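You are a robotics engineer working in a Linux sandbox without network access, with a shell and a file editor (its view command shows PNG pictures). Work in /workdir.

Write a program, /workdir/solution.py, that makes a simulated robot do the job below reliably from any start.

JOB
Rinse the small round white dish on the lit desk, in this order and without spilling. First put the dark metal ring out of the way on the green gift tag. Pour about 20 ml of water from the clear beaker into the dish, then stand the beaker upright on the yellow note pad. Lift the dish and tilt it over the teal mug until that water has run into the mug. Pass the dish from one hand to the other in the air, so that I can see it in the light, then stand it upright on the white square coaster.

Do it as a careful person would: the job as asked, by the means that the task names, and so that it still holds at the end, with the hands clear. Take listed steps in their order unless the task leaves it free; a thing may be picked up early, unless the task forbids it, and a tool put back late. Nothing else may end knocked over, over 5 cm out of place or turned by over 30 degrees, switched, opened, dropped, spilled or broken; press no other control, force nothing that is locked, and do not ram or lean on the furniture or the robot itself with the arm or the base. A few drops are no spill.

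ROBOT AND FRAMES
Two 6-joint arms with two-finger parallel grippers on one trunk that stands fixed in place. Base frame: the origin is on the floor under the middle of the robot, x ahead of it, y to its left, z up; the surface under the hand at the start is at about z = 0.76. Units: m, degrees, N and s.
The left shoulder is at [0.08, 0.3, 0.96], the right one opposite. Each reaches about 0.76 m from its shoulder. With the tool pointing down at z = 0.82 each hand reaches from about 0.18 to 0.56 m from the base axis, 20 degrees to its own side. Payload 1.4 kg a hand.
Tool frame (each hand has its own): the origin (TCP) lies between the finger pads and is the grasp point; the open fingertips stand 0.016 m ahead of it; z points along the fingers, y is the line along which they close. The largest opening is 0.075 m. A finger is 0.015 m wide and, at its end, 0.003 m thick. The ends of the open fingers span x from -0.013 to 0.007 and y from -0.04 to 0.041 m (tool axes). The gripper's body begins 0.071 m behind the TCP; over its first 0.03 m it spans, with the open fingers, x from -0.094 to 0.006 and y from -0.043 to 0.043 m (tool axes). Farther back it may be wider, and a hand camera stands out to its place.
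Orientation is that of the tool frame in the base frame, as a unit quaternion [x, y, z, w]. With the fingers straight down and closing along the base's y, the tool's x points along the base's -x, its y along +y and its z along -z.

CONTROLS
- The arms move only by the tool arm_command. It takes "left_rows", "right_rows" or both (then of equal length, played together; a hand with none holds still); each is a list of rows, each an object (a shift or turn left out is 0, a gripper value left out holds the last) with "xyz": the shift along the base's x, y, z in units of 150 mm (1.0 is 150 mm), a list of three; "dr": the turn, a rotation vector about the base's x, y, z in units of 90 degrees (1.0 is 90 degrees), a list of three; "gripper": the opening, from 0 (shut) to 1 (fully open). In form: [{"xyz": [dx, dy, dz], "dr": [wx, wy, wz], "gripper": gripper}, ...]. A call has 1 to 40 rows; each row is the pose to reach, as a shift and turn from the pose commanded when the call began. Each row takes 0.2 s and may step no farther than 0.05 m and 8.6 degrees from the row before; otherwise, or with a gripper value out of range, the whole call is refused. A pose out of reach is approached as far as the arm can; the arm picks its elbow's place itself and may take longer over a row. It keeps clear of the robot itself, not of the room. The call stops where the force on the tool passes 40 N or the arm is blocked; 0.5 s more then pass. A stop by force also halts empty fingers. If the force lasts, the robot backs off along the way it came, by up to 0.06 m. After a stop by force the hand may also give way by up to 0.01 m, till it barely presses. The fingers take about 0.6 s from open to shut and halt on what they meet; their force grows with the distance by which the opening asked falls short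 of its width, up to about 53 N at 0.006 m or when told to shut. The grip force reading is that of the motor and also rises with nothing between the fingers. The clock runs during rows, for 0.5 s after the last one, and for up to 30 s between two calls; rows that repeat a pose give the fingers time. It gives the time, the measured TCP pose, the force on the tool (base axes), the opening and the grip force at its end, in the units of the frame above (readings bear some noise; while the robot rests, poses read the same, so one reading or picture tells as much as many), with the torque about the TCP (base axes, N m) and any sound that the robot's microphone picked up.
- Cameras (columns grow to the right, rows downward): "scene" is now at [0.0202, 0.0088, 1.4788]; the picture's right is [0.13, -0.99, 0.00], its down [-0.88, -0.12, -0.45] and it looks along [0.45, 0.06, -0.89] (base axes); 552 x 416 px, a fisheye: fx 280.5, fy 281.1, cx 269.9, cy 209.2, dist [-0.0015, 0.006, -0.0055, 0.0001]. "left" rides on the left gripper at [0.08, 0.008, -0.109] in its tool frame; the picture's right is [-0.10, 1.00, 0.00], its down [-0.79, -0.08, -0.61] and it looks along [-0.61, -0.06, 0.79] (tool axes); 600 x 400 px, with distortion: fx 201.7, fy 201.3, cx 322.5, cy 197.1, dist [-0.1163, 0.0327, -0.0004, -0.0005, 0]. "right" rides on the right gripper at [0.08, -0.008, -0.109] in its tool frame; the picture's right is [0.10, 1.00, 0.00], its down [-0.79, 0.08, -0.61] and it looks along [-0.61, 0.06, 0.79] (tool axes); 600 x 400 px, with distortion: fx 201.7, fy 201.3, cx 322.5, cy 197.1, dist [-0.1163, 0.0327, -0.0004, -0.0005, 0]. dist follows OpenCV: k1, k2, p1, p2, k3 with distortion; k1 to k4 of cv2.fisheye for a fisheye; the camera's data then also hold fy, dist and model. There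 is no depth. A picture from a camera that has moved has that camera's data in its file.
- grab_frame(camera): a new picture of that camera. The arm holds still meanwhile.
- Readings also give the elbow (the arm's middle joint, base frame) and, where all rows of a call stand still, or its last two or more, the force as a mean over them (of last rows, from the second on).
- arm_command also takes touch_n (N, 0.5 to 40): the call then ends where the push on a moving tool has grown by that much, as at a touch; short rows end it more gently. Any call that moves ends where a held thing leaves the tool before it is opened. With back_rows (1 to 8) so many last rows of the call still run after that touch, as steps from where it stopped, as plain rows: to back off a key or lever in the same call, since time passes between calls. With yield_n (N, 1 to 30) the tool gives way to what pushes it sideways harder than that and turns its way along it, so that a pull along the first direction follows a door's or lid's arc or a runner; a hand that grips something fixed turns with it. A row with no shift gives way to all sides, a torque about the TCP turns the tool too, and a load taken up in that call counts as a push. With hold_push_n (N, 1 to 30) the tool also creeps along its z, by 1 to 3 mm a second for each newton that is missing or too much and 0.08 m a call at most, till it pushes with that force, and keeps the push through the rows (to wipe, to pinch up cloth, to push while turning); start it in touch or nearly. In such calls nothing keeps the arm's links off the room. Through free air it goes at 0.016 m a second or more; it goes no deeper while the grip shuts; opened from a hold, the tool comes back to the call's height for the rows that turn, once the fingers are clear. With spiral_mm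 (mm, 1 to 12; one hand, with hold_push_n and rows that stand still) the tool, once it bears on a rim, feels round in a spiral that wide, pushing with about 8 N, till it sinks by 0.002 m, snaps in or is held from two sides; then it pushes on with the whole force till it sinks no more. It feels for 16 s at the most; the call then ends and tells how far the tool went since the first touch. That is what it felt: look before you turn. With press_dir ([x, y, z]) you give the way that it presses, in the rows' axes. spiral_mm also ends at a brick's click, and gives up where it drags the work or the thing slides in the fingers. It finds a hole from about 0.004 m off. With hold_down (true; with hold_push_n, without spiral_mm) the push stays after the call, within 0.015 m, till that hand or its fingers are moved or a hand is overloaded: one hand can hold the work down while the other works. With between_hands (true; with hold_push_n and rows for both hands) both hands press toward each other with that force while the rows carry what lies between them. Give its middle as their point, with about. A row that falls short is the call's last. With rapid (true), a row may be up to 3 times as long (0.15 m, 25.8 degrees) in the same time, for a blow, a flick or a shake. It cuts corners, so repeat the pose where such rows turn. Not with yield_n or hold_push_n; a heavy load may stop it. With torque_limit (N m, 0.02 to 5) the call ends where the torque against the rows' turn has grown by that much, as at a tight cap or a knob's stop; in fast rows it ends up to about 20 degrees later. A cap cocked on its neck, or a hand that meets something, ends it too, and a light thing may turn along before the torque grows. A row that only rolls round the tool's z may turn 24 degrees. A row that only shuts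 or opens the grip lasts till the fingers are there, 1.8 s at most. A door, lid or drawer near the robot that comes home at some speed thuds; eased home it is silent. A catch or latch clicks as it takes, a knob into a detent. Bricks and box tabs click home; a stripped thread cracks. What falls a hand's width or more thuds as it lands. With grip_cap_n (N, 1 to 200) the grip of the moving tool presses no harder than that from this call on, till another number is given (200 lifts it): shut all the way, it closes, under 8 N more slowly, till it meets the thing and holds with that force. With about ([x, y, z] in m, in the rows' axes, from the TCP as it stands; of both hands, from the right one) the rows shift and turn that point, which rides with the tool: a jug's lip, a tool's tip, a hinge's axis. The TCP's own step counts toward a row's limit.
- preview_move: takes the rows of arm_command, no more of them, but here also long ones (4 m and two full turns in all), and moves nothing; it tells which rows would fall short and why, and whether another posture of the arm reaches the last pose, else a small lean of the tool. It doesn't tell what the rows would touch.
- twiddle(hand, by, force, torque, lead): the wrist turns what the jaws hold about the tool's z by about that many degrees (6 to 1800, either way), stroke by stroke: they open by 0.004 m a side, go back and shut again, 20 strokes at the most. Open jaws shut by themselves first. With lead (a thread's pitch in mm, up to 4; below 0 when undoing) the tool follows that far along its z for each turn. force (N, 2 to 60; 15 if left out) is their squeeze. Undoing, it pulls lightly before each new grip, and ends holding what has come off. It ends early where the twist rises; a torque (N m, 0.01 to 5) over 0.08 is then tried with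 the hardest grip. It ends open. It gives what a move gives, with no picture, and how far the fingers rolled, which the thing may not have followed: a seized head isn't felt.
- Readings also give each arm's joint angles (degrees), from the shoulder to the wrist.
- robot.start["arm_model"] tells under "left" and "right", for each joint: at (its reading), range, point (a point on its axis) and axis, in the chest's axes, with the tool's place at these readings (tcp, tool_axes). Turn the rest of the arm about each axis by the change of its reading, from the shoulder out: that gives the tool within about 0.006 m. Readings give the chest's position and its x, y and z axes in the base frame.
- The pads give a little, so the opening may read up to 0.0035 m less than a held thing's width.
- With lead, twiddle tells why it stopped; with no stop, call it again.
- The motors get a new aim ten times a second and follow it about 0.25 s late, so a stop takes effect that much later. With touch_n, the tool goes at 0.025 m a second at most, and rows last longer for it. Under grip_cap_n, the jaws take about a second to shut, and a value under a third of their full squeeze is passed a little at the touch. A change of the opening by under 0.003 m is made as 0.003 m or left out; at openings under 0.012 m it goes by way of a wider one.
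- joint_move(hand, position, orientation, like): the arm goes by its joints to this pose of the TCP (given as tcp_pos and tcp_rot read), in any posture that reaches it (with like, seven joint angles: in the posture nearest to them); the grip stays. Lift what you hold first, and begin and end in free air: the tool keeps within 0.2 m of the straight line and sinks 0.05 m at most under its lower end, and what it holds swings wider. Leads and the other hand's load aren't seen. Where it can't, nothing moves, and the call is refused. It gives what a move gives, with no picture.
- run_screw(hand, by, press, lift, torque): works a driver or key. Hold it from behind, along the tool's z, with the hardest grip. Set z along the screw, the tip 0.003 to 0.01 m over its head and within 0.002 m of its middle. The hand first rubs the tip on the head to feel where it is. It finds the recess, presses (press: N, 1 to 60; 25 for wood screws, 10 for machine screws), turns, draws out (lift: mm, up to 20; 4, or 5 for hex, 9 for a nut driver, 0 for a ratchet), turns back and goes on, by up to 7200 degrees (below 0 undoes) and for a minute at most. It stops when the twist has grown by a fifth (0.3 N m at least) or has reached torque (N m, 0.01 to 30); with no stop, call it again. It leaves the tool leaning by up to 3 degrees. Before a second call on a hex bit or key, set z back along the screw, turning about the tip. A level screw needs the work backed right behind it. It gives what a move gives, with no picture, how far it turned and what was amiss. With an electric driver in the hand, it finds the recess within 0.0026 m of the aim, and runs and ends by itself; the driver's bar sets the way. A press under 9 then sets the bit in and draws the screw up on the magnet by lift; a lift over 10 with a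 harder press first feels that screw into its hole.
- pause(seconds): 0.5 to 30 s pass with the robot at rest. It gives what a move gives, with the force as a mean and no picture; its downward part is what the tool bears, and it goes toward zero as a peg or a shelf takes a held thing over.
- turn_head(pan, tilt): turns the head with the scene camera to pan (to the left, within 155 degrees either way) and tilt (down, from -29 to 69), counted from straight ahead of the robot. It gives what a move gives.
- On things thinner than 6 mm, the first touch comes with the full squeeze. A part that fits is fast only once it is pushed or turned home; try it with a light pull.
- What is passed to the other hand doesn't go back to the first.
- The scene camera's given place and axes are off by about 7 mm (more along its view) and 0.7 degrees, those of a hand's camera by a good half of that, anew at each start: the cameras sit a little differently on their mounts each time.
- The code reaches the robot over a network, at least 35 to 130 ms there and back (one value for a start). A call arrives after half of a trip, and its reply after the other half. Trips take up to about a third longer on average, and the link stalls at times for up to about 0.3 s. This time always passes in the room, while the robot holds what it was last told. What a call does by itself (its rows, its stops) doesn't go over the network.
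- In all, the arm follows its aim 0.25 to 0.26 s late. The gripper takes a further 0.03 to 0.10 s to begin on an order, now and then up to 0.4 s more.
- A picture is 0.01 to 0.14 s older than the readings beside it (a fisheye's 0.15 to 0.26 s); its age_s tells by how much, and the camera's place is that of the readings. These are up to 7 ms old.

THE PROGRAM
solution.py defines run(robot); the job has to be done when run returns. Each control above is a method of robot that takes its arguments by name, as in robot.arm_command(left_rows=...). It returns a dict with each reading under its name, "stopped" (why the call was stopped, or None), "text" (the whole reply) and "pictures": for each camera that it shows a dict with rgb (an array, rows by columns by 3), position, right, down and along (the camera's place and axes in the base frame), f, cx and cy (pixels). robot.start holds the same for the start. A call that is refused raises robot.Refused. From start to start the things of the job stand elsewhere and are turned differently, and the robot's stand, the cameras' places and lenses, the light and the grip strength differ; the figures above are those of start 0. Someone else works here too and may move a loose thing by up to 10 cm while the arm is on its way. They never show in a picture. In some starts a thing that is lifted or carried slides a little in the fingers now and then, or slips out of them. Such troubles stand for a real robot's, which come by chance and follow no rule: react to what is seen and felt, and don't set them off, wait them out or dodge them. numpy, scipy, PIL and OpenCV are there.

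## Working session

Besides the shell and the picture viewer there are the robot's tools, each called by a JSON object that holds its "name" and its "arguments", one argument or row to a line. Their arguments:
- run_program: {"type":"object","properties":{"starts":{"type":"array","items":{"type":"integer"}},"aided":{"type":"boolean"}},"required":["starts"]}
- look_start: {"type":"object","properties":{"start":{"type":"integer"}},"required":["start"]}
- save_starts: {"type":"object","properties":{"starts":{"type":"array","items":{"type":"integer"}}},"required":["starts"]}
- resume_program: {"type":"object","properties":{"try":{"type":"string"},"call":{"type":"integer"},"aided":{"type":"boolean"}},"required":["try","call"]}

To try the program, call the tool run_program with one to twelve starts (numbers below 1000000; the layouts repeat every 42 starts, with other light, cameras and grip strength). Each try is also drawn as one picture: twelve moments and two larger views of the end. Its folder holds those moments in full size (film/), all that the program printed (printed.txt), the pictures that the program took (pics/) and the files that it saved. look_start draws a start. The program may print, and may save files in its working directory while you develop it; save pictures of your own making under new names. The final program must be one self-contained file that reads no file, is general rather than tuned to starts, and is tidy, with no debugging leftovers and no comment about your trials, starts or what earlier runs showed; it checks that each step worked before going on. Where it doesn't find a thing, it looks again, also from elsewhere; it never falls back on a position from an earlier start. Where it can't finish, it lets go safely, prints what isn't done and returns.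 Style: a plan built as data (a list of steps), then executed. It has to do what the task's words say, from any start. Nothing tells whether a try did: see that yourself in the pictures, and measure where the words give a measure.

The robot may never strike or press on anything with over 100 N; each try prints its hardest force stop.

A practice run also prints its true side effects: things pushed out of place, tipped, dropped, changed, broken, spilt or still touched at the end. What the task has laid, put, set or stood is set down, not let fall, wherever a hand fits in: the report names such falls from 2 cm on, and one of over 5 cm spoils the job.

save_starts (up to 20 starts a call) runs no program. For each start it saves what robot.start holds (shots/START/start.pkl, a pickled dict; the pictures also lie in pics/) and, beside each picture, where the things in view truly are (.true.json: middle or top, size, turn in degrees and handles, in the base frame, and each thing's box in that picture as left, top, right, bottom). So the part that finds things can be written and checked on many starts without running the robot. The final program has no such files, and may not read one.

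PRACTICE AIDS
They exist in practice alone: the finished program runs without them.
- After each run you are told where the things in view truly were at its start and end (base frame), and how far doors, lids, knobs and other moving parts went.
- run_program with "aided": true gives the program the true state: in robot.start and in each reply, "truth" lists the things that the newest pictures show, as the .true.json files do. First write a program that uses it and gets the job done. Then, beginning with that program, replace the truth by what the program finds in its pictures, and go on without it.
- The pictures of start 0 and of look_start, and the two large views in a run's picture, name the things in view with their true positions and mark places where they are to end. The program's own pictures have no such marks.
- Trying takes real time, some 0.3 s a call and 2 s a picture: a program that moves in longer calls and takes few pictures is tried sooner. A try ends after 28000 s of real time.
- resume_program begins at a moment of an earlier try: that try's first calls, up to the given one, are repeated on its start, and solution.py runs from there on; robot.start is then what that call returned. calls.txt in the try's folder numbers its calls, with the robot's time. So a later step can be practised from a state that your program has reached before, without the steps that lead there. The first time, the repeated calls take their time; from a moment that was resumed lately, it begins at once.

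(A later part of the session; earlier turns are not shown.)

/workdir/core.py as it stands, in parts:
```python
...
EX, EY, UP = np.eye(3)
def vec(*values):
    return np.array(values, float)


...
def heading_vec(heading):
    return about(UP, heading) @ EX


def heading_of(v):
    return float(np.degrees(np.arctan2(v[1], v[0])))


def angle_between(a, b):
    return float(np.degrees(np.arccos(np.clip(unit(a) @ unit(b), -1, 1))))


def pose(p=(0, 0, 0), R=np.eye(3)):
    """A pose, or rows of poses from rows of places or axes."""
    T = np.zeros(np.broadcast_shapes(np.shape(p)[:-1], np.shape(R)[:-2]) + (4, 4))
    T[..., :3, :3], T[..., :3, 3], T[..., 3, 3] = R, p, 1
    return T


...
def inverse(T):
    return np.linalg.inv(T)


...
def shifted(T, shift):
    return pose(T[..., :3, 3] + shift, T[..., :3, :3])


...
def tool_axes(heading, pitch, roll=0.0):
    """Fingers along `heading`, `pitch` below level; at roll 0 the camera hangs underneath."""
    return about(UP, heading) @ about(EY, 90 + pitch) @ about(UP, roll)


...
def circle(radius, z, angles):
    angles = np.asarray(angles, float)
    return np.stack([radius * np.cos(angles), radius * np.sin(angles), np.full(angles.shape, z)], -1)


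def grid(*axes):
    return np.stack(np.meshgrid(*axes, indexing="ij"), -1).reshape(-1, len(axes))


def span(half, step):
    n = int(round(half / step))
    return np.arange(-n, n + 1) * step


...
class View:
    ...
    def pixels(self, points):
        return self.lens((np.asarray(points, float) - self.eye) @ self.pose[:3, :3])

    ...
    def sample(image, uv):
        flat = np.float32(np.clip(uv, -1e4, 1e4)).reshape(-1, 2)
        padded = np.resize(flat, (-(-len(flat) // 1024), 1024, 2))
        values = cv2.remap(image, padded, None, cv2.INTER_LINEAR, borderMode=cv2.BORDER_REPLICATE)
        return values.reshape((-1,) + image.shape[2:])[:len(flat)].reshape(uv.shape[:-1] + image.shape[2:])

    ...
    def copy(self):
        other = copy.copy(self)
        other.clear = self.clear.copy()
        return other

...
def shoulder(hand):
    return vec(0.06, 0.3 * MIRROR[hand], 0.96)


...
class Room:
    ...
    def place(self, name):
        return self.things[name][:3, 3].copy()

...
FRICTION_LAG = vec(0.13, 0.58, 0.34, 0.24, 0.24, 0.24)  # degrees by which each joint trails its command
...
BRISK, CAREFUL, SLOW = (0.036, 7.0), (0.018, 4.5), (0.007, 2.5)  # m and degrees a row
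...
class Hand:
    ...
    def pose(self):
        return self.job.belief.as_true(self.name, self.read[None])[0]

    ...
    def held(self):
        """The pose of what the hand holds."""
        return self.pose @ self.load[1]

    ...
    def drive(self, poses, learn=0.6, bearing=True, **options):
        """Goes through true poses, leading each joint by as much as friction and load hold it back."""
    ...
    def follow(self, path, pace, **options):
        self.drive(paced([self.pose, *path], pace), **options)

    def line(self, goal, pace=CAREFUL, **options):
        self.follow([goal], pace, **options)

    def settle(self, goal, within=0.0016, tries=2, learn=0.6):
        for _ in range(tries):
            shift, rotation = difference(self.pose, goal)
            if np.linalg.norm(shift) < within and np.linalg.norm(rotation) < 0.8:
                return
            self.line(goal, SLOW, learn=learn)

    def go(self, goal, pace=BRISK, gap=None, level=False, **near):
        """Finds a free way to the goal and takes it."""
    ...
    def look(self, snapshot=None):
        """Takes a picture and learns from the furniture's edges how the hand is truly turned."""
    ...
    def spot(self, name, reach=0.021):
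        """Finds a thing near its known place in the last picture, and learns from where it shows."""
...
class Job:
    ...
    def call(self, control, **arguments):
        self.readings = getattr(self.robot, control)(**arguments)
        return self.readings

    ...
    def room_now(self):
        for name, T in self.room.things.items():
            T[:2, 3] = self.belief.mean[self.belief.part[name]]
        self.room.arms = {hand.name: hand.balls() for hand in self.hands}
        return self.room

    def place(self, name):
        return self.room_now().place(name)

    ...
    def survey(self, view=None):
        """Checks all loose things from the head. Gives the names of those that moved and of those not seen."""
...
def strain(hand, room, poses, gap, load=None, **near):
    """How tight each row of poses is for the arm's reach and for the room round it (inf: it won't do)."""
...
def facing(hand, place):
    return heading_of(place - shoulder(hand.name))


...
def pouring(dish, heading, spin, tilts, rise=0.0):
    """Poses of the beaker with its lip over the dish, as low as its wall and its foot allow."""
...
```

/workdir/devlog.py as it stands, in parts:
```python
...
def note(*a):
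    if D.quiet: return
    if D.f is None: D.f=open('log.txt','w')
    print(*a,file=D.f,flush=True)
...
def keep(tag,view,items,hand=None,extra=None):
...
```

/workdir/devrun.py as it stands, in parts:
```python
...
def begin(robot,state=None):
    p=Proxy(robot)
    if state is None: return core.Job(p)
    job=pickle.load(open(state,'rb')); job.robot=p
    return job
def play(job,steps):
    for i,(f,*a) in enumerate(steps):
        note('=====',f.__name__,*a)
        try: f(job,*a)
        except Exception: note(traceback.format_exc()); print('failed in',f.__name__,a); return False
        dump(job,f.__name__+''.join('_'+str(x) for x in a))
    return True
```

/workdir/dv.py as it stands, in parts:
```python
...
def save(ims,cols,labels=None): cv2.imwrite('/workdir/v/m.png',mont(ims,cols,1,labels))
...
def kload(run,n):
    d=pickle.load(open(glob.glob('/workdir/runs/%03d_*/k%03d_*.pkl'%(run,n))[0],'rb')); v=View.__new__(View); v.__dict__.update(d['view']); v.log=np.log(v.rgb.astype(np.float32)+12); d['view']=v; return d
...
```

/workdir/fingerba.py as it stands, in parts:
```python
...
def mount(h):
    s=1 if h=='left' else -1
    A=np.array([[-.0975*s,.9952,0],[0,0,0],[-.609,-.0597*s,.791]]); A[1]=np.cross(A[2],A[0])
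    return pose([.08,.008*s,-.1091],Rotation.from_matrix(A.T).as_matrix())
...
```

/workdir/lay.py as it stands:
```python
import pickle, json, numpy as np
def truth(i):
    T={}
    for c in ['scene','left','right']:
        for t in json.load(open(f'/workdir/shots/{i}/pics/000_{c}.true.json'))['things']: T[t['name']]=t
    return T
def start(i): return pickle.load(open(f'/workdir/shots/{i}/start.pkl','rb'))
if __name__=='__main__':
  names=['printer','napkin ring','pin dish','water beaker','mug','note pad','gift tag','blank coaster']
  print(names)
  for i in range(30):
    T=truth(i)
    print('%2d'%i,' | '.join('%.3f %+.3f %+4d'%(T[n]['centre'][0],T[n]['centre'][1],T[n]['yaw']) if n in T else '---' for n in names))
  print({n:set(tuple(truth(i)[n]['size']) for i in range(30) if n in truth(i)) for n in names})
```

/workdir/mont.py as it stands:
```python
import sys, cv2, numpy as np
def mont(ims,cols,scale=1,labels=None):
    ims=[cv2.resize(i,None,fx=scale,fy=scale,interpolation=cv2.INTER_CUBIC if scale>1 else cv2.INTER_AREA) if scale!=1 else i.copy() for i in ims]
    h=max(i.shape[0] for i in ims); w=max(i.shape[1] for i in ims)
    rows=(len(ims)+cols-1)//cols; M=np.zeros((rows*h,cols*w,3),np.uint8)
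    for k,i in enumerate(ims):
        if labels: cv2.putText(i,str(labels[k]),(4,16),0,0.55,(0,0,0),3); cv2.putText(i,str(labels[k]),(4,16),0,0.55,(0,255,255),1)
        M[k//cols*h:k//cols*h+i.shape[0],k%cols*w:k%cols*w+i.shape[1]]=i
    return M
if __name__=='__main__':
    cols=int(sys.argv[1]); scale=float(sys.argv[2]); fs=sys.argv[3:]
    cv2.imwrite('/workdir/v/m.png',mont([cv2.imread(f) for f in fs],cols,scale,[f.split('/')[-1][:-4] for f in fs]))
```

```bash
cd /workdir; cat src/p8*.py src/p9*.py devlog.py devrun.py offl.py dv.py t9.py t10.py t11.py
```

```text
# ----------------------------------------------------------------------------
# Choosing grips. A grip is the tool's pose in the frame of the thing, for a hand heading along x.
# ----------------------------------------------------------------------------

OPENING = {"ring": 0.045, "beaker": WIDEST, "dish": 0.022}
WIDTH = {"ring": 0.0344, "beaker": 0.068, "dish": 0.003}
FINGERTIP = vec(0.006, 0, 0.016)


def strain(hand, room, poses, gap, load=None, **near):
    """How tight each row of poses is for the arm's reach and for the room round it (inf: it won't do)."""
    poses = np.reshape(poses, (len(poses), -1, 4, 4))
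    cost = np.full(len(poses), np.inf)
    rough = np.flatnonzero(joints_for(hand.name, poses)[1].reshape(len(poses), -1).min(1) > -10)
    for rows in np.array_split(rough, len(rough) * poses.shape[1] // 1500 + 1):
        if len(rows):
            slack = hand.joints(poses[rows])[1].reshape(len(rows), -1).min(1)
            free = room.clearance(hand.name, joints_for(hand.name, poses[rows])[0], gap, load, **near).reshape(len(rows), -1).min(1)
            cost[rows] = np.where((slack > 0.5) & (free > 0.001), 6 * np.exp(-np.abs(slack) / 4) + 10 * np.exp(-np.abs(free) / 0.007), np.inf)
    return cost


def least(costs, what):
    if not np.isfinite(costs).any():
        raise Setback(f"there is no room to {what}")
    return int(np.argmin(costs))


def facing(hand, place):
    return heading_of(place - shoulder(hand.name))


def ring_grip(pitch):
    R = tool_axes(0, pitch)
    return pose(vec(-0.002, 0, 0.008) - R @ FINGERTIP, R)


def beaker_grip(pitch, height):
    return pose(vec(0.002, 0, height), tool_axes(0, pitch))


def viewpoint(hand, room, target, swing, pitch, roll):
    """A free pose from which the hand's camera has the target in sight."""
    tries = grid(swing + span(20, 10), pitch + span(10, 10), (0.05, 0.09, 0.13), (0.11, 0.14, 0.17, 0.2))
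    headings = facing(hand, target) + tries[:, 0]
    poses = pose(target - tries[:, 2:3] * heading_vec(headings) + tries[:, 3:] * UP, tool_axes(headings, tries[:, 1], roll))
    costs = 3 * strain(hand, room, poses, WIDEST) + np.abs(tries - (swing, pitch, 0.05, 0.11)) @ (0.02, 0.02, 4, 6)
    return poses[least(costs, "look")]


def approach_of(name, grasp):
    """The poses on the way in: where the first and the last look are taken, and the grasp."""
    if name == "ring":
        backs = (0.075 * UP - 0.02 * grasp[..., :3, 2], 0.025 * UP)
    elif name == "beaker":
        level = unit(grasp[..., :3, 2] * vec(1, 1, 0))
        backs = (0.02 * UP - 0.085 * level, 0.005 * UP - 0.055 * level)
    else:
        backs = (0.05 * UP - 0.04 * grasp[..., :3, 2], -0.03 * grasp[..., :3, 2])
    return np.stack([shifted(grasp, back) for back in backs] + [grasp], -3)


def best_pick(hand, room, name, grip):
    """The cost and the heading of the best way to take a thing with this grip."""
    place = room.place(name)
    swings = span(75, 5)
    headings = facing(hand, place) + swings - heading_of(grip[:3, 2])
    poses = approach_of(name, pose(place, about(UP, headings)) @ grip)
    costs = strain(hand, room, poses, OPENING[name], target=(name, "dish") if name == "ring" else (name,), low=True) + (swings / 50) ** 2
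    return costs.min(), headings[costs.argmin()]


def spots_on(room, support, name):
    """Places on a flat support where the thing stands wholly on it, and what each costs."""
    width, length, thickness = FLAT[support]
    spare = np.maximum(vec(width, length) / 2 - ROUND[name][0] - 0.003, 0.001)
    offsets = grid(*[np.linspace(-1, 1, 5 if s > 0.01 else 3) * s for s in spare], [0])
    return carry(room.things[support], offsets + thickness * UP), (np.linalg.norm(offsets, axis=1) / 0.016) ** 2


def best_set_down(hand, room, name, in_tool, support, leans=(0,)):
    """The cost and the thing's pose (from the support's middle) of the best way to stand it there."""
    places, off_middle = spots_on(room, support, name)
    grip = inverse(in_tool)
    tries = grid(np.arange(len(places)), span(48, 6), leans)
    spots = tries[:, 0].astype(int)
    headings = facing(hand, places[0]) + tries[:, 1]
    edge = ROUND[name][0] * EX
    things = (pose(places[spots], about(UP, headings)) @ pose(-edge, about(EY, -tries[:, 2])) @ pose(edge)
              @ pose(R=about(UP, -heading_of(grip[:3, 2]))))
    poses = np.stack([shifted(things @ grip, rise * UP) for rise in (0, 0.035)], 1)
    costs = off_middle[spots] + (tries[:, 1] / 50) ** 2 + (tries[:, 2] / 7) ** 2
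    near = dict(target=(support,), low=True)
    middle = off_middle[spots] == 0
    costs[middle] += strain(hand, room, poses[middle], OPENING[name], (name, in_tool), **near)
    rest = ~middle & (costs < costs[middle].min())
    costs[~middle & ~rest] = np.inf
    if rest.any():
        costs[rest] += strain(hand, room, poses[rest], OPENING[name], (name, in_tool), **near)
    return costs.min(), shifted(things[costs.argmin()], -room.place(support))


def plan_ring(job):
    room, options = job.room_now(), []
    for hand, pitch in itertools.product(job.hands, (39, 42, 46, 52)):
        free = room.supposing()
        free.arms = {}
        grip = ring_grip(pitch)
        pick, heading = best_pick(hand, free, "ring", grip)
        put, _ = best_set_down(hand, free.supposing(ring=None), "ring", inverse(grip), "tag")
        options.append((pick + put + ((pitch - 48) / 12) ** 2, hand, pose(R=about(UP, heading)) @ grip))
        note("plan ring", hand.name, pitch, "%.2f %.2f" % (pick, put), heading)  # DEV
    return options[least([o[0] for o in options], "take the ring to the tag")][1:]


def plan_beaker(job):
    room, options = job.room_now(), []
    for hand, pitch, height in itertools.product(job.hands[:1], (28, 33, 38), (0.055, 0.065)):
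        free = room.supposing()
        free.arms = {}
        grip = beaker_grip(pitch, height)
        pick, heading = best_pick(hand, free, "beaker", grip)
        put, _ = best_set_down(hand, free.supposing(beaker=None), "beaker", inverse(grip), "pad")
        options.append((pick + put + ((pitch - 28) / 12) ** 2 + 30 * (height - 0.055), hand, pose(R=about(UP, heading)) @ grip))
        note("plan beaker", hand.name, pitch, height, "%.2f %.2f" % (pick, put), heading)  # DEV
    return options[least([o[0] for o in options], "take the beaker to the pad")][1:]


def pouring(dish, heading, spin, tilts, rise=0.0):
    """Poses of the beaker with its lip over the dish, as low as its wall and its foot allow."""
    _, top, height = ROUND["beaker"]
    _, dish_top, dish_height = ROUND["dish"]
    slope = np.radians(np.clip(tilts, 1, 89))
    over_rim = dish_height + 0.014 + np.minimum((dish_top - 0.004) / np.tan(slope), height * np.cos(slope))
    over_desk = 0.016 + height * np.cos(slope)
    lips = np.multiply.outer(np.maximum(over_rim, over_desk) + rise, UP) - 0.006 * EX
    return pose(dish, about(UP, heading)) @ pose(lips, about(EY, tilts)) @ pose(-vec(top, 0, height)) @ pose(R=about(UP, spin))


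# ----------------------------------------------------------------------------
# The steps
# ----------------------------------------------------------------------------

PLANNERS = {"ring": plan_ring, "beaker": plan_beaker}
FIRST_LOOKS = ((0, 72, 0), (20, 50, 55), (-15, 60, -55))  # swing, pitch and roll


def park(hand):
    if np.linalg.norm(difference(hand.pose, parked(hand.name))[0]) > 0.03:
        hand.go(parked(hand.name))


def find_everything(job):
    if job.room.corner is None:
        for hand in job.hands:
            hand.follow(leg_poses(hand.name, hand.pose, parked(hand.name), False), BRISK)
    for aim in HEAD_AIMS:
        view = job.aim_head(aim)
        if view is not None:
            job.survey(view)
        if all(name in job.room.things or job.holder(name) for name in THINGS):
            return
    raise Setback("not found: " + ", ".join(name for name in THINGS if name not in job.room.things))


def calibrate(job, name):
    hand = job.hands[HANDS.index(name)]
    snapshots = []
    for swing, pitch, roll in FIRST_LOOKS:
        hand.go(viewpoint(hand, job.room_now(), job.place("dish"), swing * MIRROR[name], pitch, roll), gap=WIDEST)
        snapshots.append(hand.snapshot())
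    if hand.calibrate([view for view, _ in snapshots]) < SEEN_WELL:
        raise Setback(f"the {name} camera doesn't show the fingers")
    for snapshot in snapshots:
        hand.look(snapshot)
        hand.spot("dish", 0.036)
    park(hand)


def sight(hand, name):
    """Looks for a thing with a hand, and makes sure that it is still about where the plan has it."""
    job = hand.job
    before = job.place(name)
    hand.look()
    if name == "ring" and np.linalg.norm((job.place("dish") - before)[:2]) < 0.02:
        hand.spot("dish")
    if not hand.spot(name) or np.linalg.norm(job.place(name) - before) > 0.015:
        raise Setback(f"the {name} is not where it was")


def take(job, name):
    hand, grip = PLANNERS[name](job)
    park(job.other(hand))

    def way_in():
        return approach_of(name, pose(job.place(name)) @ grip)

    hand.go(way_in()[0], gap=OPENING[name])
    sight(hand, name)
    hand.line(way_in()[1])
    sight(hand, name)
    hand.settle(way_in()[1], 0.002, 1)
    hand.line(way_in()[2], SLOW, learn=0)
    hand.settle(way_in()[2], 0.002, 1, learn=0)
    hand.grip(0)
    if abs(hand.gap - WIDTH[name]) > 0.005:
        hand.grip(OPENING[name])
        hand.line(way_in()[0])
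        raise Setback(f"the fingers missed the {name}")
    in_tool = inverse(hand.pose) @ pose(job.place(name))
    hand.load = name, in_tool
    del job.room.things[name]
    hand.line(shifted(hand.pose, 0.04 * UP), SLOW)
    hand.look(); keep("held", hand.view, [(name, hand.held)], hand)  # DEV


def set_down(job, name, support):
    hand = job.holder(name)
    cost, thing = best_set_down(hand, job.room_now(), name, hand.load[1], support)
    least([cost], f"stand the {name} on the {support}")

    def above(rise):
        return shifted(thing, job.place(support) + rise * UP) @ inverse(hand.load[1])

    hand.go(above(0.04), CAREFUL, level=True)
    sight(hand, support)
    hand.line(above(0.008), SLOW)
    hand.settle(above(0.008))
    hand.look(); hand.spot(support); keep("held", hand.view, [(name, hand.held)], hand)  # DEV
    hand.line(above(-0.002), SLOW, learn=0)
    hand.line(above(-0.002), SLOW, learn=0, bearing=False)
    hand.look(); keep("held", hand.view, [(name, hand.held)], hand)  # DEV
    stood = pose(hand.held[:3, 3] * vec(1, 1, 0) + (job.place(support)[2] + FLAT[support][2]) * UP)
    hand.grip(OPENING[name])
    hand.load = None
    job.put(name, stood, 0.003)
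    hand.follow(approach_of(name, hand.pose)[1::-1], CAREFUL)
    hand.look(); hand.spot(name)  # DEV
import numpy as np, cv2, pickle, os, time
np.set_printoptions(precision=4,suppress=True,linewidth=220)
class D: f=None; n=0; quiet=False; job=None; t0=time.time()
def note(*a):
    if D.quiet: return
    if D.f is None: D.f=open('log.txt','w')
    print(*a,file=D.f,flush=True)
def show_off(A,B):
    import core
    s,r=core.difference(B,A); return (s*1000).round(1),r.round(1)
def keep(tag,view,items,hand=None,extra=None):
    if D.quiet: return
    import core
    D.n+=1; name='k%03d_%s'%(D.n,tag); im=view.rgb[:,:,::-1].copy(); s=2
    e=cv2.morphologyEx(view.clear,cv2.MORPH_GRADIENT,np.ones((2,2),np.uint8))>0; im[e]=(255,120,0)
    b=cv2.resize(im,None,fx=s,fy=s,interpolation=cv2.INTER_CUBIC)
    for it in items:
        n,T=it[:2]; col=it[2] if len(it)>2 else (255,0,255)
        for o in (core.outlines_of(n,core.carry(core.inverse(T),view.eye)) if isinstance(n,str) else n):
            for u in o.drawn(view,T)[0]: cv2.circle(b,tuple(int(c) for c in np.clip((u+.5)*s*8,-1e5,1e5)),9,col,-1,cv2.LINE_AA,3)
    if hand is not None: b=b[::-1,::-1]
    cv2.imwrite(name+'.jpg',b,[cv2.IMWRITE_JPEG_QUALITY,90])
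    v=view.copy(); v._shades={}; v.log=None
    pickle.dump(dict(view=v.__dict__,items=[i[:2] for i in items if isinstance(i[0],str)],extra=extra,hand=None if hand is None else dict(name=hand.name,pose=hand.pose,mount=hand.mount,gap=hand.gap,load=hand.load,things=dict(hand.job.room.things))),open(name+'.pkl','wb'))
    note('  >',name)
import pickle, traceback, time, numpy as np
import core, devlog
from devlog import note
class Proxy:
    def __init__(s,r): s._r=r; s.start=r.start; s.Refused=r.Refused; s.calls=0
    def __getattr__(s,n):
        f=getattr(s._r,n)
        def g(**k):
            s.calls+=1; r=f(**k)
            if r.get('stopped') or r.get('sound'): note('!!',n,r.get('stopped'),r.get('sound'),r.get('text','')[:300].replace('\n',' / '))
            return r
        return g
def dump(job,tag):
    r=job.robot; job.robot=None; rd=job.readings; job.readings={k:v for k,v in rd.items() if k!='pictures'}
    vs=[getattr(h,'view',None) for h in job.hands]
    for h in job.hands: h.view=None
    pickle.dump(job,open('state_%s.pkl'%tag,'wb')); job.robot=r
    for h,v in zip(job.hands,vs): h.view=v
    note('== state',tag,'after call',r.calls,'real %.0fs'%(time.time()-devlog.D.t0))
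def begin(robot,state=None):
    p=Proxy(robot)
    if state is None: return core.Job(p)
    job=pickle.load(open(state,'rb')); job.robot=p
    return job
def play(job,steps):
    for i,(f,*a) in enumerate(steps):
        note('=====',f.__name__,*a)
        try: f(job,*a)
        except Exception: note(traceback.format_exc()); print('failed in',f.__name__,a); return False
        dump(job,f.__name__+''.join('_'+str(x) for x in a))
    return True
from dv import *
import devlog, time
from types import SimpleNamespace as NS
def mock(i,rng=None):
    s=start(i); T=truth(i); job=Job(NS(start=s)); D=tpose(T['pin dish'])[:3,3]; job.room.corner=D-[.073,.228,.76]; job.room.corner[2]=0
    job.readings=dict(s)
    for h in job.hands: setpose(job,h,parked(h.name))
    for n in THINGS:
        P=tpose(T[NAMES[n]])
        if n=='mug': P[:3,3]=carry(P,[-.019,0,0]); job.room.handle=T['mug']['yaw']
        if n in ROUND: P=pose(P[:3,3])
        job.put(n,P,.002)
    return job
def setpose(job,h,P):
    P=job.belief.as_read(h.name,P[None])[0]; job.readings[h.name+'_tcp_pos']=P[:3,3]; job.readings[h.name+'_tcp_rot']=Rotation.from_matrix(P[:3,:3]).as_quat()
if __name__=='__main__':
  for i in range(30):
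    job=mock(i); L=[]; core.note=lambda *a:L.append(a); t=time.time(); out='%2d'%i
    for pl,n,sup in((plan_ring,'ring','tag'),(plan_beaker,'beaker','pad')):
        try:
            h,g=pl(job); c,th=best_set_down(h,job.room_now().supposing(**{n:None}),n,inverse(g),sup); g0=pose(R=about(UP,-heading_of(g[:3,2])))@g
            out+=' | %s %-5s pitch %2.0f z %.3f head %4.0f pick %.2f put %.2f off %4.1f head %4.0f'%(n,h.name,-np.degrees(np.arcsin(g[2,2])),g[2,3],heading_of(g[:3,2]),best_pick(h,job.room,n,g0)[0],c,np.hypot(*th[:2,3])*1000,heading_of((th@g)[:3,2]))
            job.put(n,pose(job.place(sup)+th[:3,3]),.002)
        except Setback as e: out+=' | '+str(e)
    print(out,'%.1fs'%(time.time()-t))
from core import *
import core, pickle, glob, json
from mont import mont
from lay import start, truth
np.set_printoptions(precision=4,suppress=True,linewidth=200)
NAMES={'ring':'napkin ring','dish':'pin dish','beaker':'water beaker','mug':'mug','tag':'gift tag','pad':'note pad','coaster':'blank coaster'}
def tpose(t): return pose([t['centre'][0],t['centre'][1],t['foot_top_z'][0]],turn(UP*t['yaw']))
def nominal_mount(h):
    s=1 if h=='left' else -1
    A=np.array([[-.0975*s,.9952,0],[0,0,0],[-.609,-.0597*s,.791]]); A[1]=np.cross(A[2],A[0])
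    return pose([.08,.008*s,-.1091],Rotation.from_matrix(A.T).as_matrix())
def calib(pics,h,gap=.075):
    vs=[View(p) for p in pics]
    for v in vs: v.pose=nominal_mount(h)
    o=finger_outlines(h,gap); G=grid(*[span(.012,.0015)]*3); sc=sum(search_outline(v,o,np.eye(4),G) for v in vs)
    T,q,_=fit_outline(vs,lambda e:o,pose(G[sc.argmax()]),[.004]*3+[.3]*3); return inverse(T)@nominal_mount(h),q
def show(v,items,s=2,crop=None,gamma=False,mask=False):
    im=v.rgb[:,:,::-1].copy()
    if gamma: im=np.uint8(np.sqrt(im/255)*255)
    if mask: im[v.clear==0]=im[v.clear==0]*[.6,.6,.6]+[70,0,0]
    x0,y0=0,0
    if crop is not None: x0,y0,w,h=[int(c) for c in crop]; x0=min(max(x0,0),im.shape[1]-w); y0=min(max(y0,0),im.shape[0]-h); im=im[y0:y0+h,x0:x0+w]
    b=cv2.resize(im,None,fx=s,fy=s,interpolation=cv2.INTER_CUBIC)
    for it in items:
        n,T=it[:2]; col=it[2] if len(it)>2 else (255,0,255)
        for o in (outlines_of(n,carry(inverse(T),v.eye)) if isinstance(n,str) else n):
            for u in o.drawn(v,T)[0]: cv2.circle(b,tuple(np.int32(np.clip(((u-[x0,y0])+.5)*s*8,-1e5,1e5))),8,col,-1,cv2.LINE_AA,3)
    return b
def save(ims,cols,labels=None): cv2.imwrite('/workdir/v/m.png',mont(ims,cols,1,labels))
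def load(run,n): return pickle.load(open(glob.glob('/workdir/runs/%03d_*/s%02d_*.pkl'%(run,n))[0],'rb'))
def kload(run,n):
    d=pickle.load(open(glob.glob('/workdir/runs/%03d_*/k%03d_*.pkl'%(run,n))[0],'rb')); v=View.__new__(View); v.__dict__.update(d['view']); v.log=np.log(v.rgb.astype(np.float32)+12); d['view']=v; return d
def zoom(v,c,w,h,s,flip=True,stretch=None,items=()):
    im=show(v,items,s,(c[0]-w//2,c[1]-h//2,w,h))
    if stretch: lo,hi=stretch; im=np.uint8(np.clip((im.astype(float)-lo)*255/(hi-lo),0,255))
    return im[::-1,::-1].copy() if flip else im
from dv import *
import sys
run=int(sys.argv[1]); ims=[];lab=[]
for f in sorted(glob.glob('runs/%03d_*/k*_watch.pkl'%run)):
    d=kload(run,int(f.split('/k')[1][:3])); v=d['view']; D=d['hand']['things']['dish']
    ims.append(zoom(v,v.pixels(D[:3,3]+[0,0,.025]),130,130,3.5)); lab.append('%.1f'%(d['extra'] or 0))
save(ims,4,lab)
from dv import *
import sys
run=int(sys.argv[1]); ims=[];lab=[]
for f in sorted(glob.glob('runs/%03d_*/k*_pour.pkl'%run))[3:9]:
    d=kload(run,int(f.split('/k')[1][:3])); v=d['view']; D=d['hand']['things']['dish']
    im=zoom(v,v.pixels(D[:3,3]+[0,0.04,.04]),200,220,3.0,flip=False); im=np.uint8(255*(im/255)**.7); ims.append(np.rot90(im,1).copy()); lab.append('%.1f'%(d['extra'] or 0))
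save(ims,3,lab)
from dv import *
import sys
run=int(sys.argv[1]); fs=sorted(glob.glob('runs/%03d_*/k*_pour.pkl'%run)); ims=[]
def rect(v,D,hd):
    g=grid(np.linspace(.08,-.08,401),np.linspace(-.16,.06,551)); P=D+np.outer(g[:,1],heading_vec(hd))+np.outer(g[:,0],heading_vec(hd+90))
    im=v.sample(v.rgb,v.pixels(P).reshape(401,551,2))[:,:,::-1].copy()
    for x in range(0,551,50): cv2.line(im,(x,195),(x,205),(255,0,0),1)
    cv2.circle(im,(400,200),104,(255,0,0),1); return im
for f in [fs[4],fs[5],fs[6],fs[9]]+sorted(glob.glob('runs/%03d_*/k*_held.pkl'%run))[-1:]+glob.glob('runs/%03d_*/k*_scene.pkl'%run):
    d=kload(run,int(f.split('/k')[1][:3]))
    if d['hand']: D=d['hand']['things']['dish'][:3,3]
    ims.append(rect(d['view'],D,heading_of(D-shoulder('left'))-90))
save(ims,3)
```

```bash
cd /workdir; ls runs/008_start2 | head -80; cat runs/008_start2/printed.txt | tail -30; cat runs/008_start2/calls.txt | tail -50; python3 t9.py 8
```

```text
calls.txt
film
film.png
k001_held.jpg
k001_held.pkl
k002_left_dish.jpg
k002_left_dish.pkl
k003_right_dish.jpg
k003_right_dish.pkl
k004_pour.jpg
k004_pour.pkl
k005_watch.jpg
k005_watch.pkl
k006_pour.jpg
k006_pour.pkl
k007_watch.jpg
k007_watch.pkl
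k008_pour.jpg
k008_pour.pkl
k009_watch.jpg
k009_watch.pkl
k010_pour.jpg
k010_pour.pkl
k011_watch.jpg
k011_watch.pkl
k012_pour.jpg
k012_pour.pkl
k013_watch.jpg
k013_watch.pkl
k014_pour.jpg
k014_pour.pkl
k015_watch.jpg
k015_watch.pkl
k016_pour.jpg
k016_pour.pkl
k017_watch.jpg
k017_watch.pkl
k018_pour.jpg
k018_pour.pkl
k019_watch.jpg
k019_watch.pkl
k020_pour.jpg
k020_pour.pkl
k021_watch.jpg
k021_watch.pkl
k022_pour.jpg
k022_pour.pkl
k023_watch.jpg
k023_watch.pkl
k024_watch.jpg
k024_watch.pkl
k025_held.jpg
k025_held.pkl
k026_scene.jpg
k026_scene.pkl
log.txt
pics
printed.txt
solution.py
state_exp.pkl
48 88.5 s grab_frame
49 91.7 s arm_command
50 93.3 s arm_command
51 95.0 s arm_command
52 96.6 s arm_command
53 96.8 s grab_frame
54 98.3 s arm_command
55 101.0 s arm_command
56 101.2 s grab_frame
57 103.2 s arm_command
58 103.4 s grab_frame
59 108.2 s arm_command
60 111.7 s arm_command
61 115.4 s arm_command
62 115.6 s grab_frame
63 122.0 s arm_command
64 122.2 s grab_frame
65 122.5 s grab_frame
66 125.4 s arm_command
67 125.6 s grab_frame
68 125.8 s grab_frame
69 128.0 s arm_command
70 128.2 s grab_frame
71 128.5 s grab_frame
72 130.4 s arm_command
73 130.6 s grab_frame
74 130.8 s grab_frame
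75 132.8 s arm_command
76 133.2 s grab_frame
77 133.4 s grab_frame
78 135.4 s arm_command
79 135.6 s grab_frame
80 135.8 s grab_frame
81 137.8 s arm_command
82 138.0 s grab_frame
83 138.2 s grab_frame
84 140.0 s arm_command
85 140.2 s grab_frame
86 140.4 s grab_frame
87 142.2 s arm_command
88 142.3 s grab_frame
89 142.6 s grab_frame
90 144.4 s arm_command
91 144.5 s grab_frame
92 144.8 s grab_frame
93 149.3 s arm_command
94 149.5 s grab_frame
95 149.7 s grab_frame
96 150.0 s grab_frame
97 153.7 s arm_command
```

View /workdir/v/m.png

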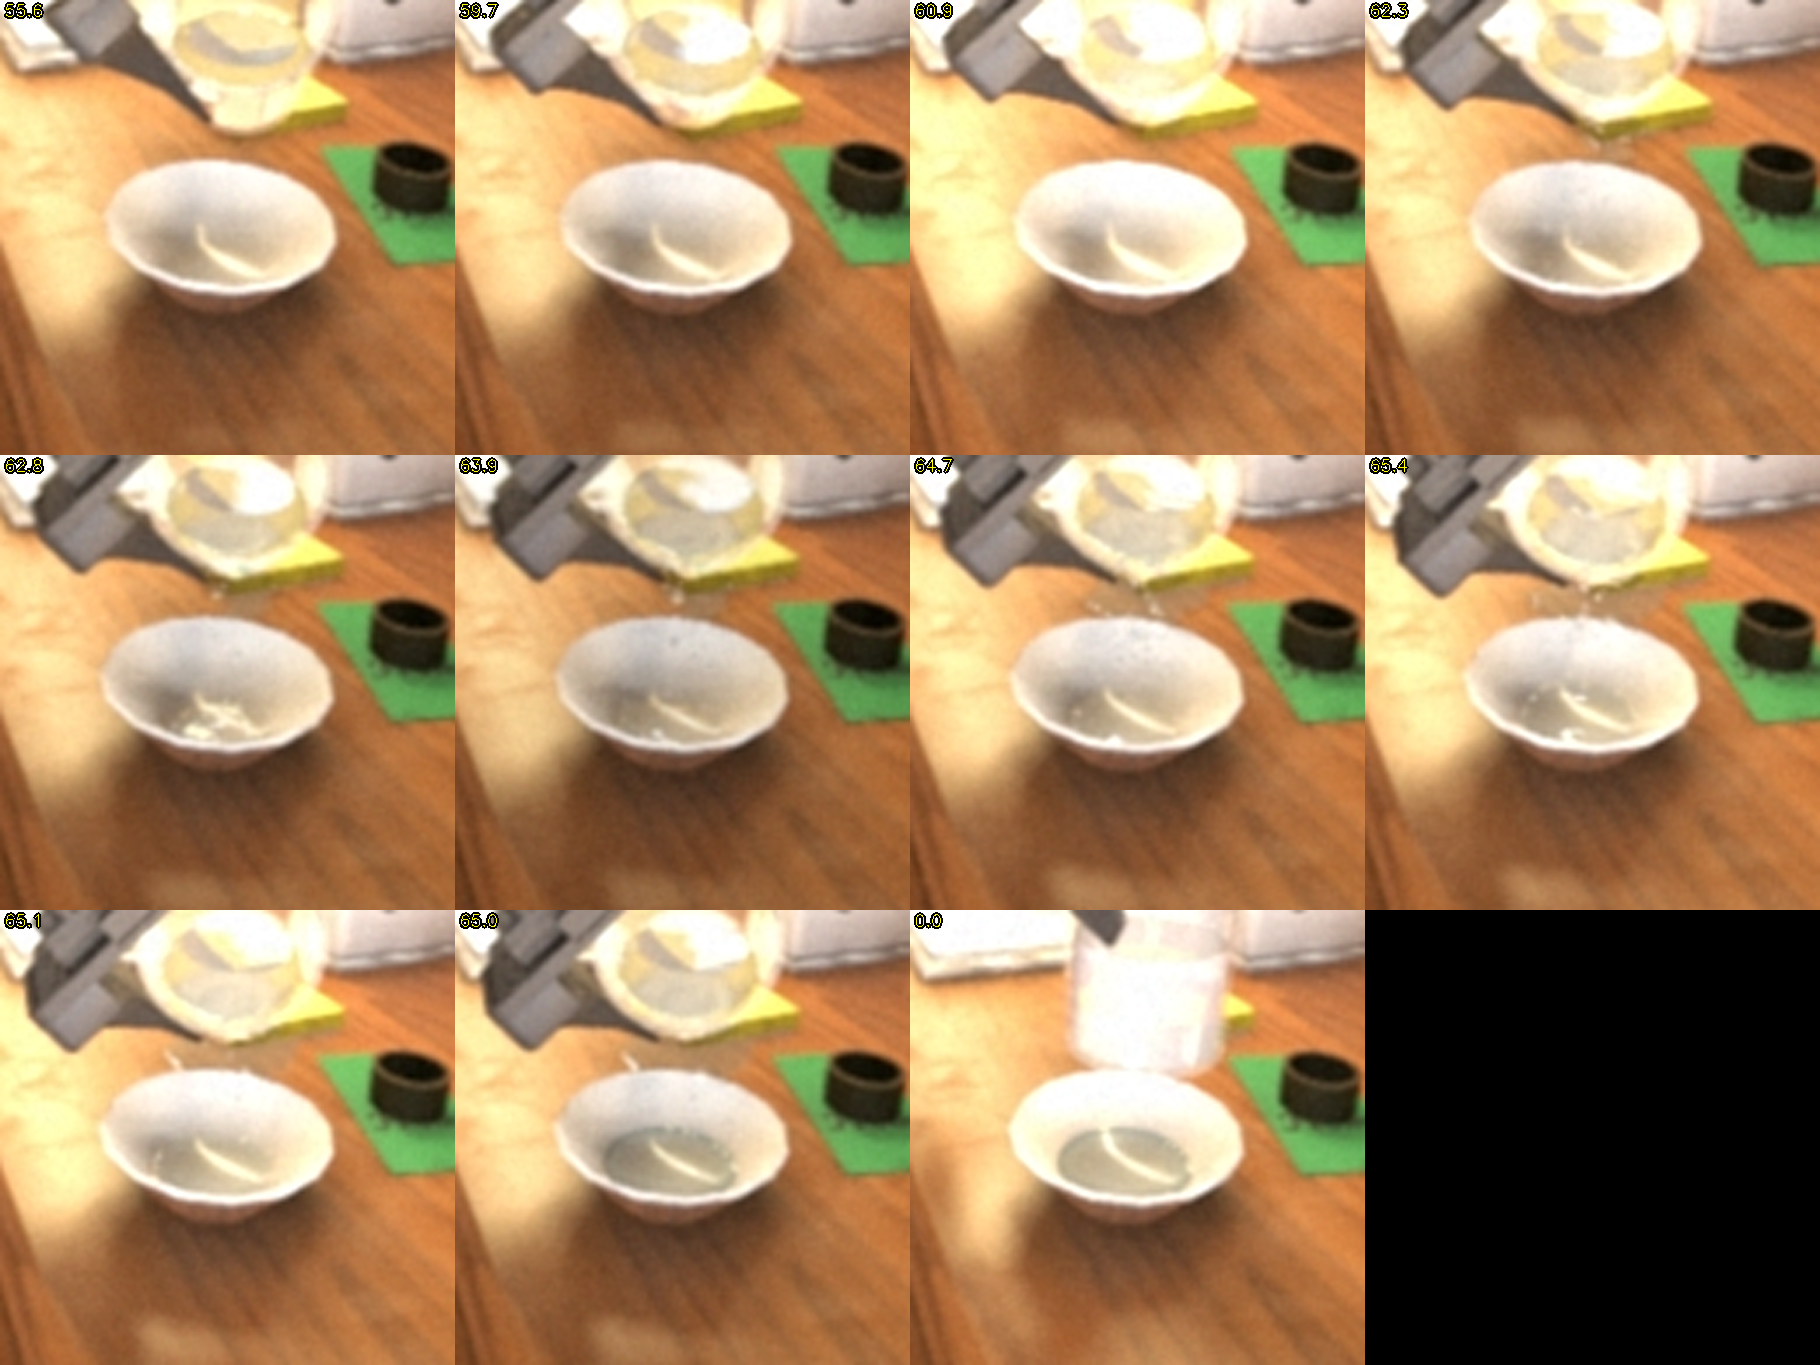

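```bash
cd /workdir; cat > solution.py <<'E'
import sys; sys.path.insert(0,'/workdir')
from devrun import *
from core import *
def exp(job):
    L,R=job.hands
    for h in job.hands: h.lead=h.way*FRICTION_LAG; h.borne=0.0
    L.bias[:]=0; L.bias[3]=-1; L.borne=.29
    name,it=L.load; it[:3,3]+=inverse(L.pose)[:3,:3]@vec(.004,0,-.002)
    g=inverse(it); room=job.room_now(); D=job.place('dish')
    L.line(shifted(L.pose,.02*UP),SLOW); L.look(); keep('held',L.view,[(name,L.held)],L); L.spot('dish')
    D=job.place('dish'); hd=facing(L,D)-90; spin=50
    P=lambda t: pouring(D+.008*heading_vec(hd),hd,spin-heading_of(g[:3,2]),np.asarray(t,float),-.003)@g
    L.go(P(0),CAREFUL,level=True); L.follow(P(np.arange(5,41,5)),CAREFUL)
    room=job.room_now()
    tries=grid(span(60,10),[45,55,65,75],[.2,.24,.28],[0],[35,40,50,60]); hs=facing(R,D)+tries[:,0]; A=tool_axes(hs,tries[:,1],0); sight=tool_axes(hs+0,tries[:,4])[:,:,2]
    poses=pose(D+.01*UP-sight*tries[:,2:3]-A@R.mount[:3,3],A); c=strain(R,room,poses,.075)*3+abs(tries[:,4]-55)/20+tries[:,2]*10+abs(tries[:,1]-tries[:,4]-10)/20+abs(tries[:,0]-10)/60
    k=c.argmin(); note('observer',tries[k],c[k]); R.go(poses[k],gap=.075); R.look(); R.spot('dish')
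    def pics():
        L.look(); tilt=angle_between(L.held[:3,2],UP); note('TILT',tilt)
        keep('pour',L.view,[],L,tilt); R.look(); keep('watch',R.view,[],R,tilt)
    L.follow(P([56]),SLOW); L.settle(P(56)); pics()
    L.drive(P([63,70,70,70,63,56,50]),learn=0); pics(); pics()
    job.call('pause',seconds=2); pics()
    L.follow(P(np.arange(45,-1,-5)),CAREFUL); pics()
    job.survey()
def run(robot):
    job=begin(robot,'/workdir/runs/006_start2/state_take_beaker.pkl')
    play(job,[(exp,)])
E
```

```text
(no output)
```

{"name": "resume_program", "arguments": {
  "try": "006_start2",
  "call": 56
}}

```text
start 2: the program ran to its end; ended at 130 s after 21 calls; force stops 0; side effects: beaker is still touched; picture: runs/009_start2/film.png
truly, at the start (base frame, m): napkin ring middle [0.47, 0.03, 0.773], turned -90.0 degrees; gift tag middle [0.575, 0.047, 0.761], turned -19.0 degrees; water beaker middle [0.47, 0.17, 0.815], turned -90.0 degrees; pin dish middle [0.47, 0.03, 0.773], turned -90.0 degrees; note pad middle [0.565, 0.165, 0.766], turned -90.0 degrees; mug middle [0.52, -0.139, 0.807], turned 113.0 degrees; blank coaster middle [0.681, -0.097, 0.762], turned 6.0 degrees; bookplate middle [0.55, -0.4, 0.761], turned -94.0 degrees; copy paper stack middle [0.587, 0.36, 0.776], turned -90.0 degrees; stapler head middle [0.518, -0.54, 0.808], turned to -0.0 degrees (shut 0.0, open 12.0); desk light switch middle [0.638, -0.158, 0.866], slid to 0.012 (shut 0.0, open 0.012); stapler middle [0.52, -0.54, 0.78], turned -90.0 degrees; desk top drawer middle [0.597, 0.223, 0.663], slid to 0.0 (shut 0.0, open 0.368); printer test page button middle [0.68, 0.465, 0.912], slid to -0.0 (shut 0.0, open 0.002); printer power button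 middle [0.68, 0.495, 0.912], slid to -0.0 (shut 0.0, open 0.002); printer middle [0.661, 0.36, 0.834], turned -90.0 degrees
truly, at the end (base frame, m): napkin ring middle [0.576, 0.047, 0.77], turned -87.0 degrees; gift tag middle [0.575, 0.047, 0.761], turned -19.0 degrees; water beaker middle [0.484, 0.056, 0.852], turned -156.0 degrees; pin dish middle [0.465, 0.029, 0.773], turned -88.0 degrees; note pad middle [0.565, 0.165, 0.766], turned -90.0 degrees; mug middle [0.52, -0.139, 0.807], turned 113.0 degrees; blank coaster middle [0.681, -0.097, 0.762], turned 6.0 degrees; desk top drawer middle [0.597, 0.223, 0.663], slid to 0.0 (shut 0.0, open 0.368); copy paper stack middle [0.587, 0.36, 0.776], turned -90.0 degrees; bookplate middle [0.55, -0.4, 0.761], turned -94.0 degrees; printer middle [0.661, 0.36, 0.834], turned -90.0 degrees; desk middle drawer middle [0.593, 0.223, 0.502], slid to 0.0 (shut 0.0, open 0.368); printer toner lid middle [0.808, 0.36, 0.914], turned to -0.0 degrees (shut 0.0, open 80.0)
truly, parts that move: stapler head turns from 0 (shut) to 12 (open) degrees: -0 at the start, -0 to -0 on the way, -0 at the end; desk light switch slides from 0 (shut) to 12 (open) mm: 12 at the start, 12 to 12 on the way, 12 at the end; desk top drawer slides from 0 (shut) to 368 (open) mm: 0 at the start, 0 to 0 on the way, 0 at the end; printer test page button slides from 0 (shut) to 2 (open) mm: -0 at the start, -0 to -0 on the way, -0 at the end; printer power button slides from 0 (shut) to 2 (open) mm: -0 at the start, -0 to -0 on the way, -0 at the end; desk middle drawer slides from 0 (shut) to 368 (open) mm: 0 at the start, 0 to 0 on the way, 0 at the end; hole punch lever turns from 0 (shut) to 32 (open) degrees: -0 at the start, -0 to -0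 on the way, -0 at the end; printer toner lid turns from 0 (shut) to 80 (open) degrees: -0 at the start, -0 to -0 on the way, -0 at the end
```

```bash
cd /workdir; cat runs/009_start2/log.txt | cut -c1-220 | tail -42; python3 t9.py 9
```

```text
path left free 0.010
drive left 108.2 to [0.4962 0.0576 0.8631] off [1.2 1.7 1.2] [ 0.4 -0.4  0.1] bias [ 0.07  0.25 -0.19 -1.12 -0.2   0.3 ] gap 0.0685
drive left 111.7 to [0.5077 0.0757 0.8433] off [ 1.4 -1.5  3.4] [-0.6 -0.1  0.1] bias [ 0.11  0.38 -0.01 -1.13  0.01  0.08] gap 0.0685
observer [30.   45.    0.28  0.   35.  ] 4.299108033319152
path right free 0.036
drive right 115.4 to [ 0.4359 -0.0528  0.912 ] off [-2.2  0.3 -4. ] [-0.4  0.6 -0.2] bias [-0.   -0.07  0.16 -0.01  0.   -0.25] gap 0.075
look right turn [-0.24 -0.32 -0.19] sd [0.18 0.15 0.23] doubt 0.6 True
  > k003_right_dish
spot right dish score 0.83 off [-6.8  0.5  2.1] sd [0.7 1.3 0.9]
drive left 118.6 to [0.5087 0.0772 0.8357] off [ 0.3  0.2 -1.4] [-0.4  0.5  0.4] bias [ 0.2   0.24  0.17 -1.31  0.18 -0.25] gap 0.0685
look left turn [ 0.04 -0.13 -0.29] sd [0.28 0.19 0.25] doubt 0.6 True
TILT 55.519435302711976
  > k004_pour
look right turn [ 0.1   0.31 -0.02] sd [0.16 0.15 0.24] doubt 0.6 True
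  > k005_watch
drive left 121.4 to [0.5086 0.0771 0.8392] off [-0.5 -1.9 -2.2] [-0.  -0.2 -0.2] bias [ 0.2   0.24  0.17 -1.31  0.18 -0.25] gap 0.0685
look left turn [ 0.06 -0.05 -0.41] sd [0.26 0.17 0.28] doubt 0.6 True
TILT 50.141412339628296
  > k006_pour
look right turn [ 0.01 -0.1  -0.03] sd [0.16 0.16 0.25] doubt 0.6 True
  > k007_watch
look left turn [ 0.12  0.05 -0.41] sd [0.25 0.17 0.26] doubt 0.6 True
TILT 50.16802570304088
  > k008_pour
look right turn [-0.07 -0.03 -0.21] sd [0.17 0.15 0.23] doubt 0.6 True
  > k009_watch
look left turn [ 0.03  0.08 -0.24] sd [0.24 0.18 0.26] doubt 0.6 True
TILT 50.19458387534012
  > k010_pour
look right turn [0.07 0.06 0.01] sd [0.15 0.15 0.26] doubt 0.6 True
  > k011_watch
drive left 129.4 to [0.4962 0.0576 0.8631] off [ 0.8 -1.4 -0.7] [ 0.5 -0.5 -0.1] bias [ 0.02  0.17  0.27 -1.31 -0.14  0.02] gap 0.0685
look left turn [ 0.38 -0.33  0.18] sd [0.19 0.14 0.37] doubt 0.6 True
TILT 1.003113852850434
  > k012_pour
look right turn [0.02 0.05 0.29] sd [0.17 0.14 0.23] doubt 0.6 True
  > k013_watch
survey mug score 0.75 [ 0.5405 -0.1512  0.76  ] [-2.  2.]
survey dish score 1.00 [0.475  0.0305 0.76  ] [-5. -2.]
survey coaster score 0.69 [ 0.6962 -0.0922  0.76  ] [4. 2.]
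  > k014_scene
== state exp after call 21 real 77s
```

View /workdir/v/m.png

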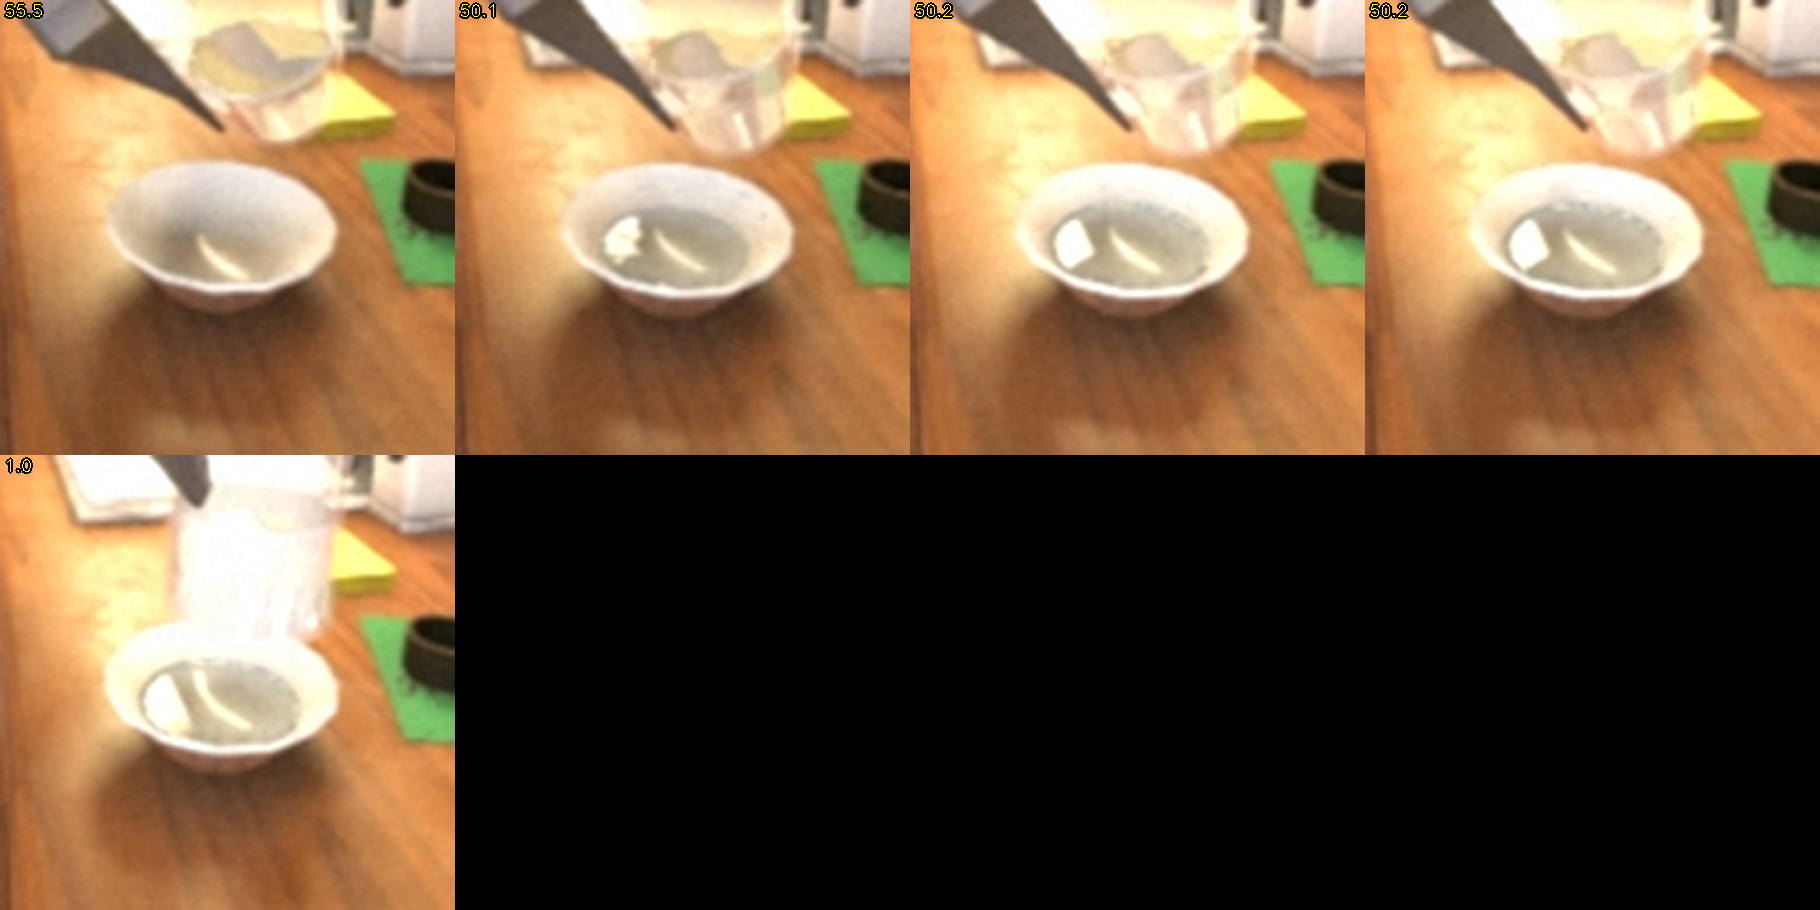

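```bash
cd /workdir; cat > t12.py <<'E'
from dv import *
import sys
run=int(sys.argv[1]); ims=[]
def rect(v,D,hd):
    g=grid(np.linspace(.08,-.08,401),np.linspace(-.16,.06,551)); P=D+np.outer(g[:,1],heading_vec(hd))+np.outer(g[:,0],heading_vec(hd+90))
    im=v.sample(v.rgb,v.pixels(P).reshape(401,551,2))[:,:,::-1].copy()
    cv2.circle(im,(400,200),104,(255,0,0),1); return im
for n in sys.argv[2:]:
    d=kload(run,int(n))
    if d['hand']: D=d['hand']['things']['dish'][:3,3]
    ims.append(rect(d['view'],D,heading_of(D-shoulder('left'))-90))
save(ims,3)
E
python3 t12.py 9 4 6 10 12 13 14
```

```text
(no output)
```

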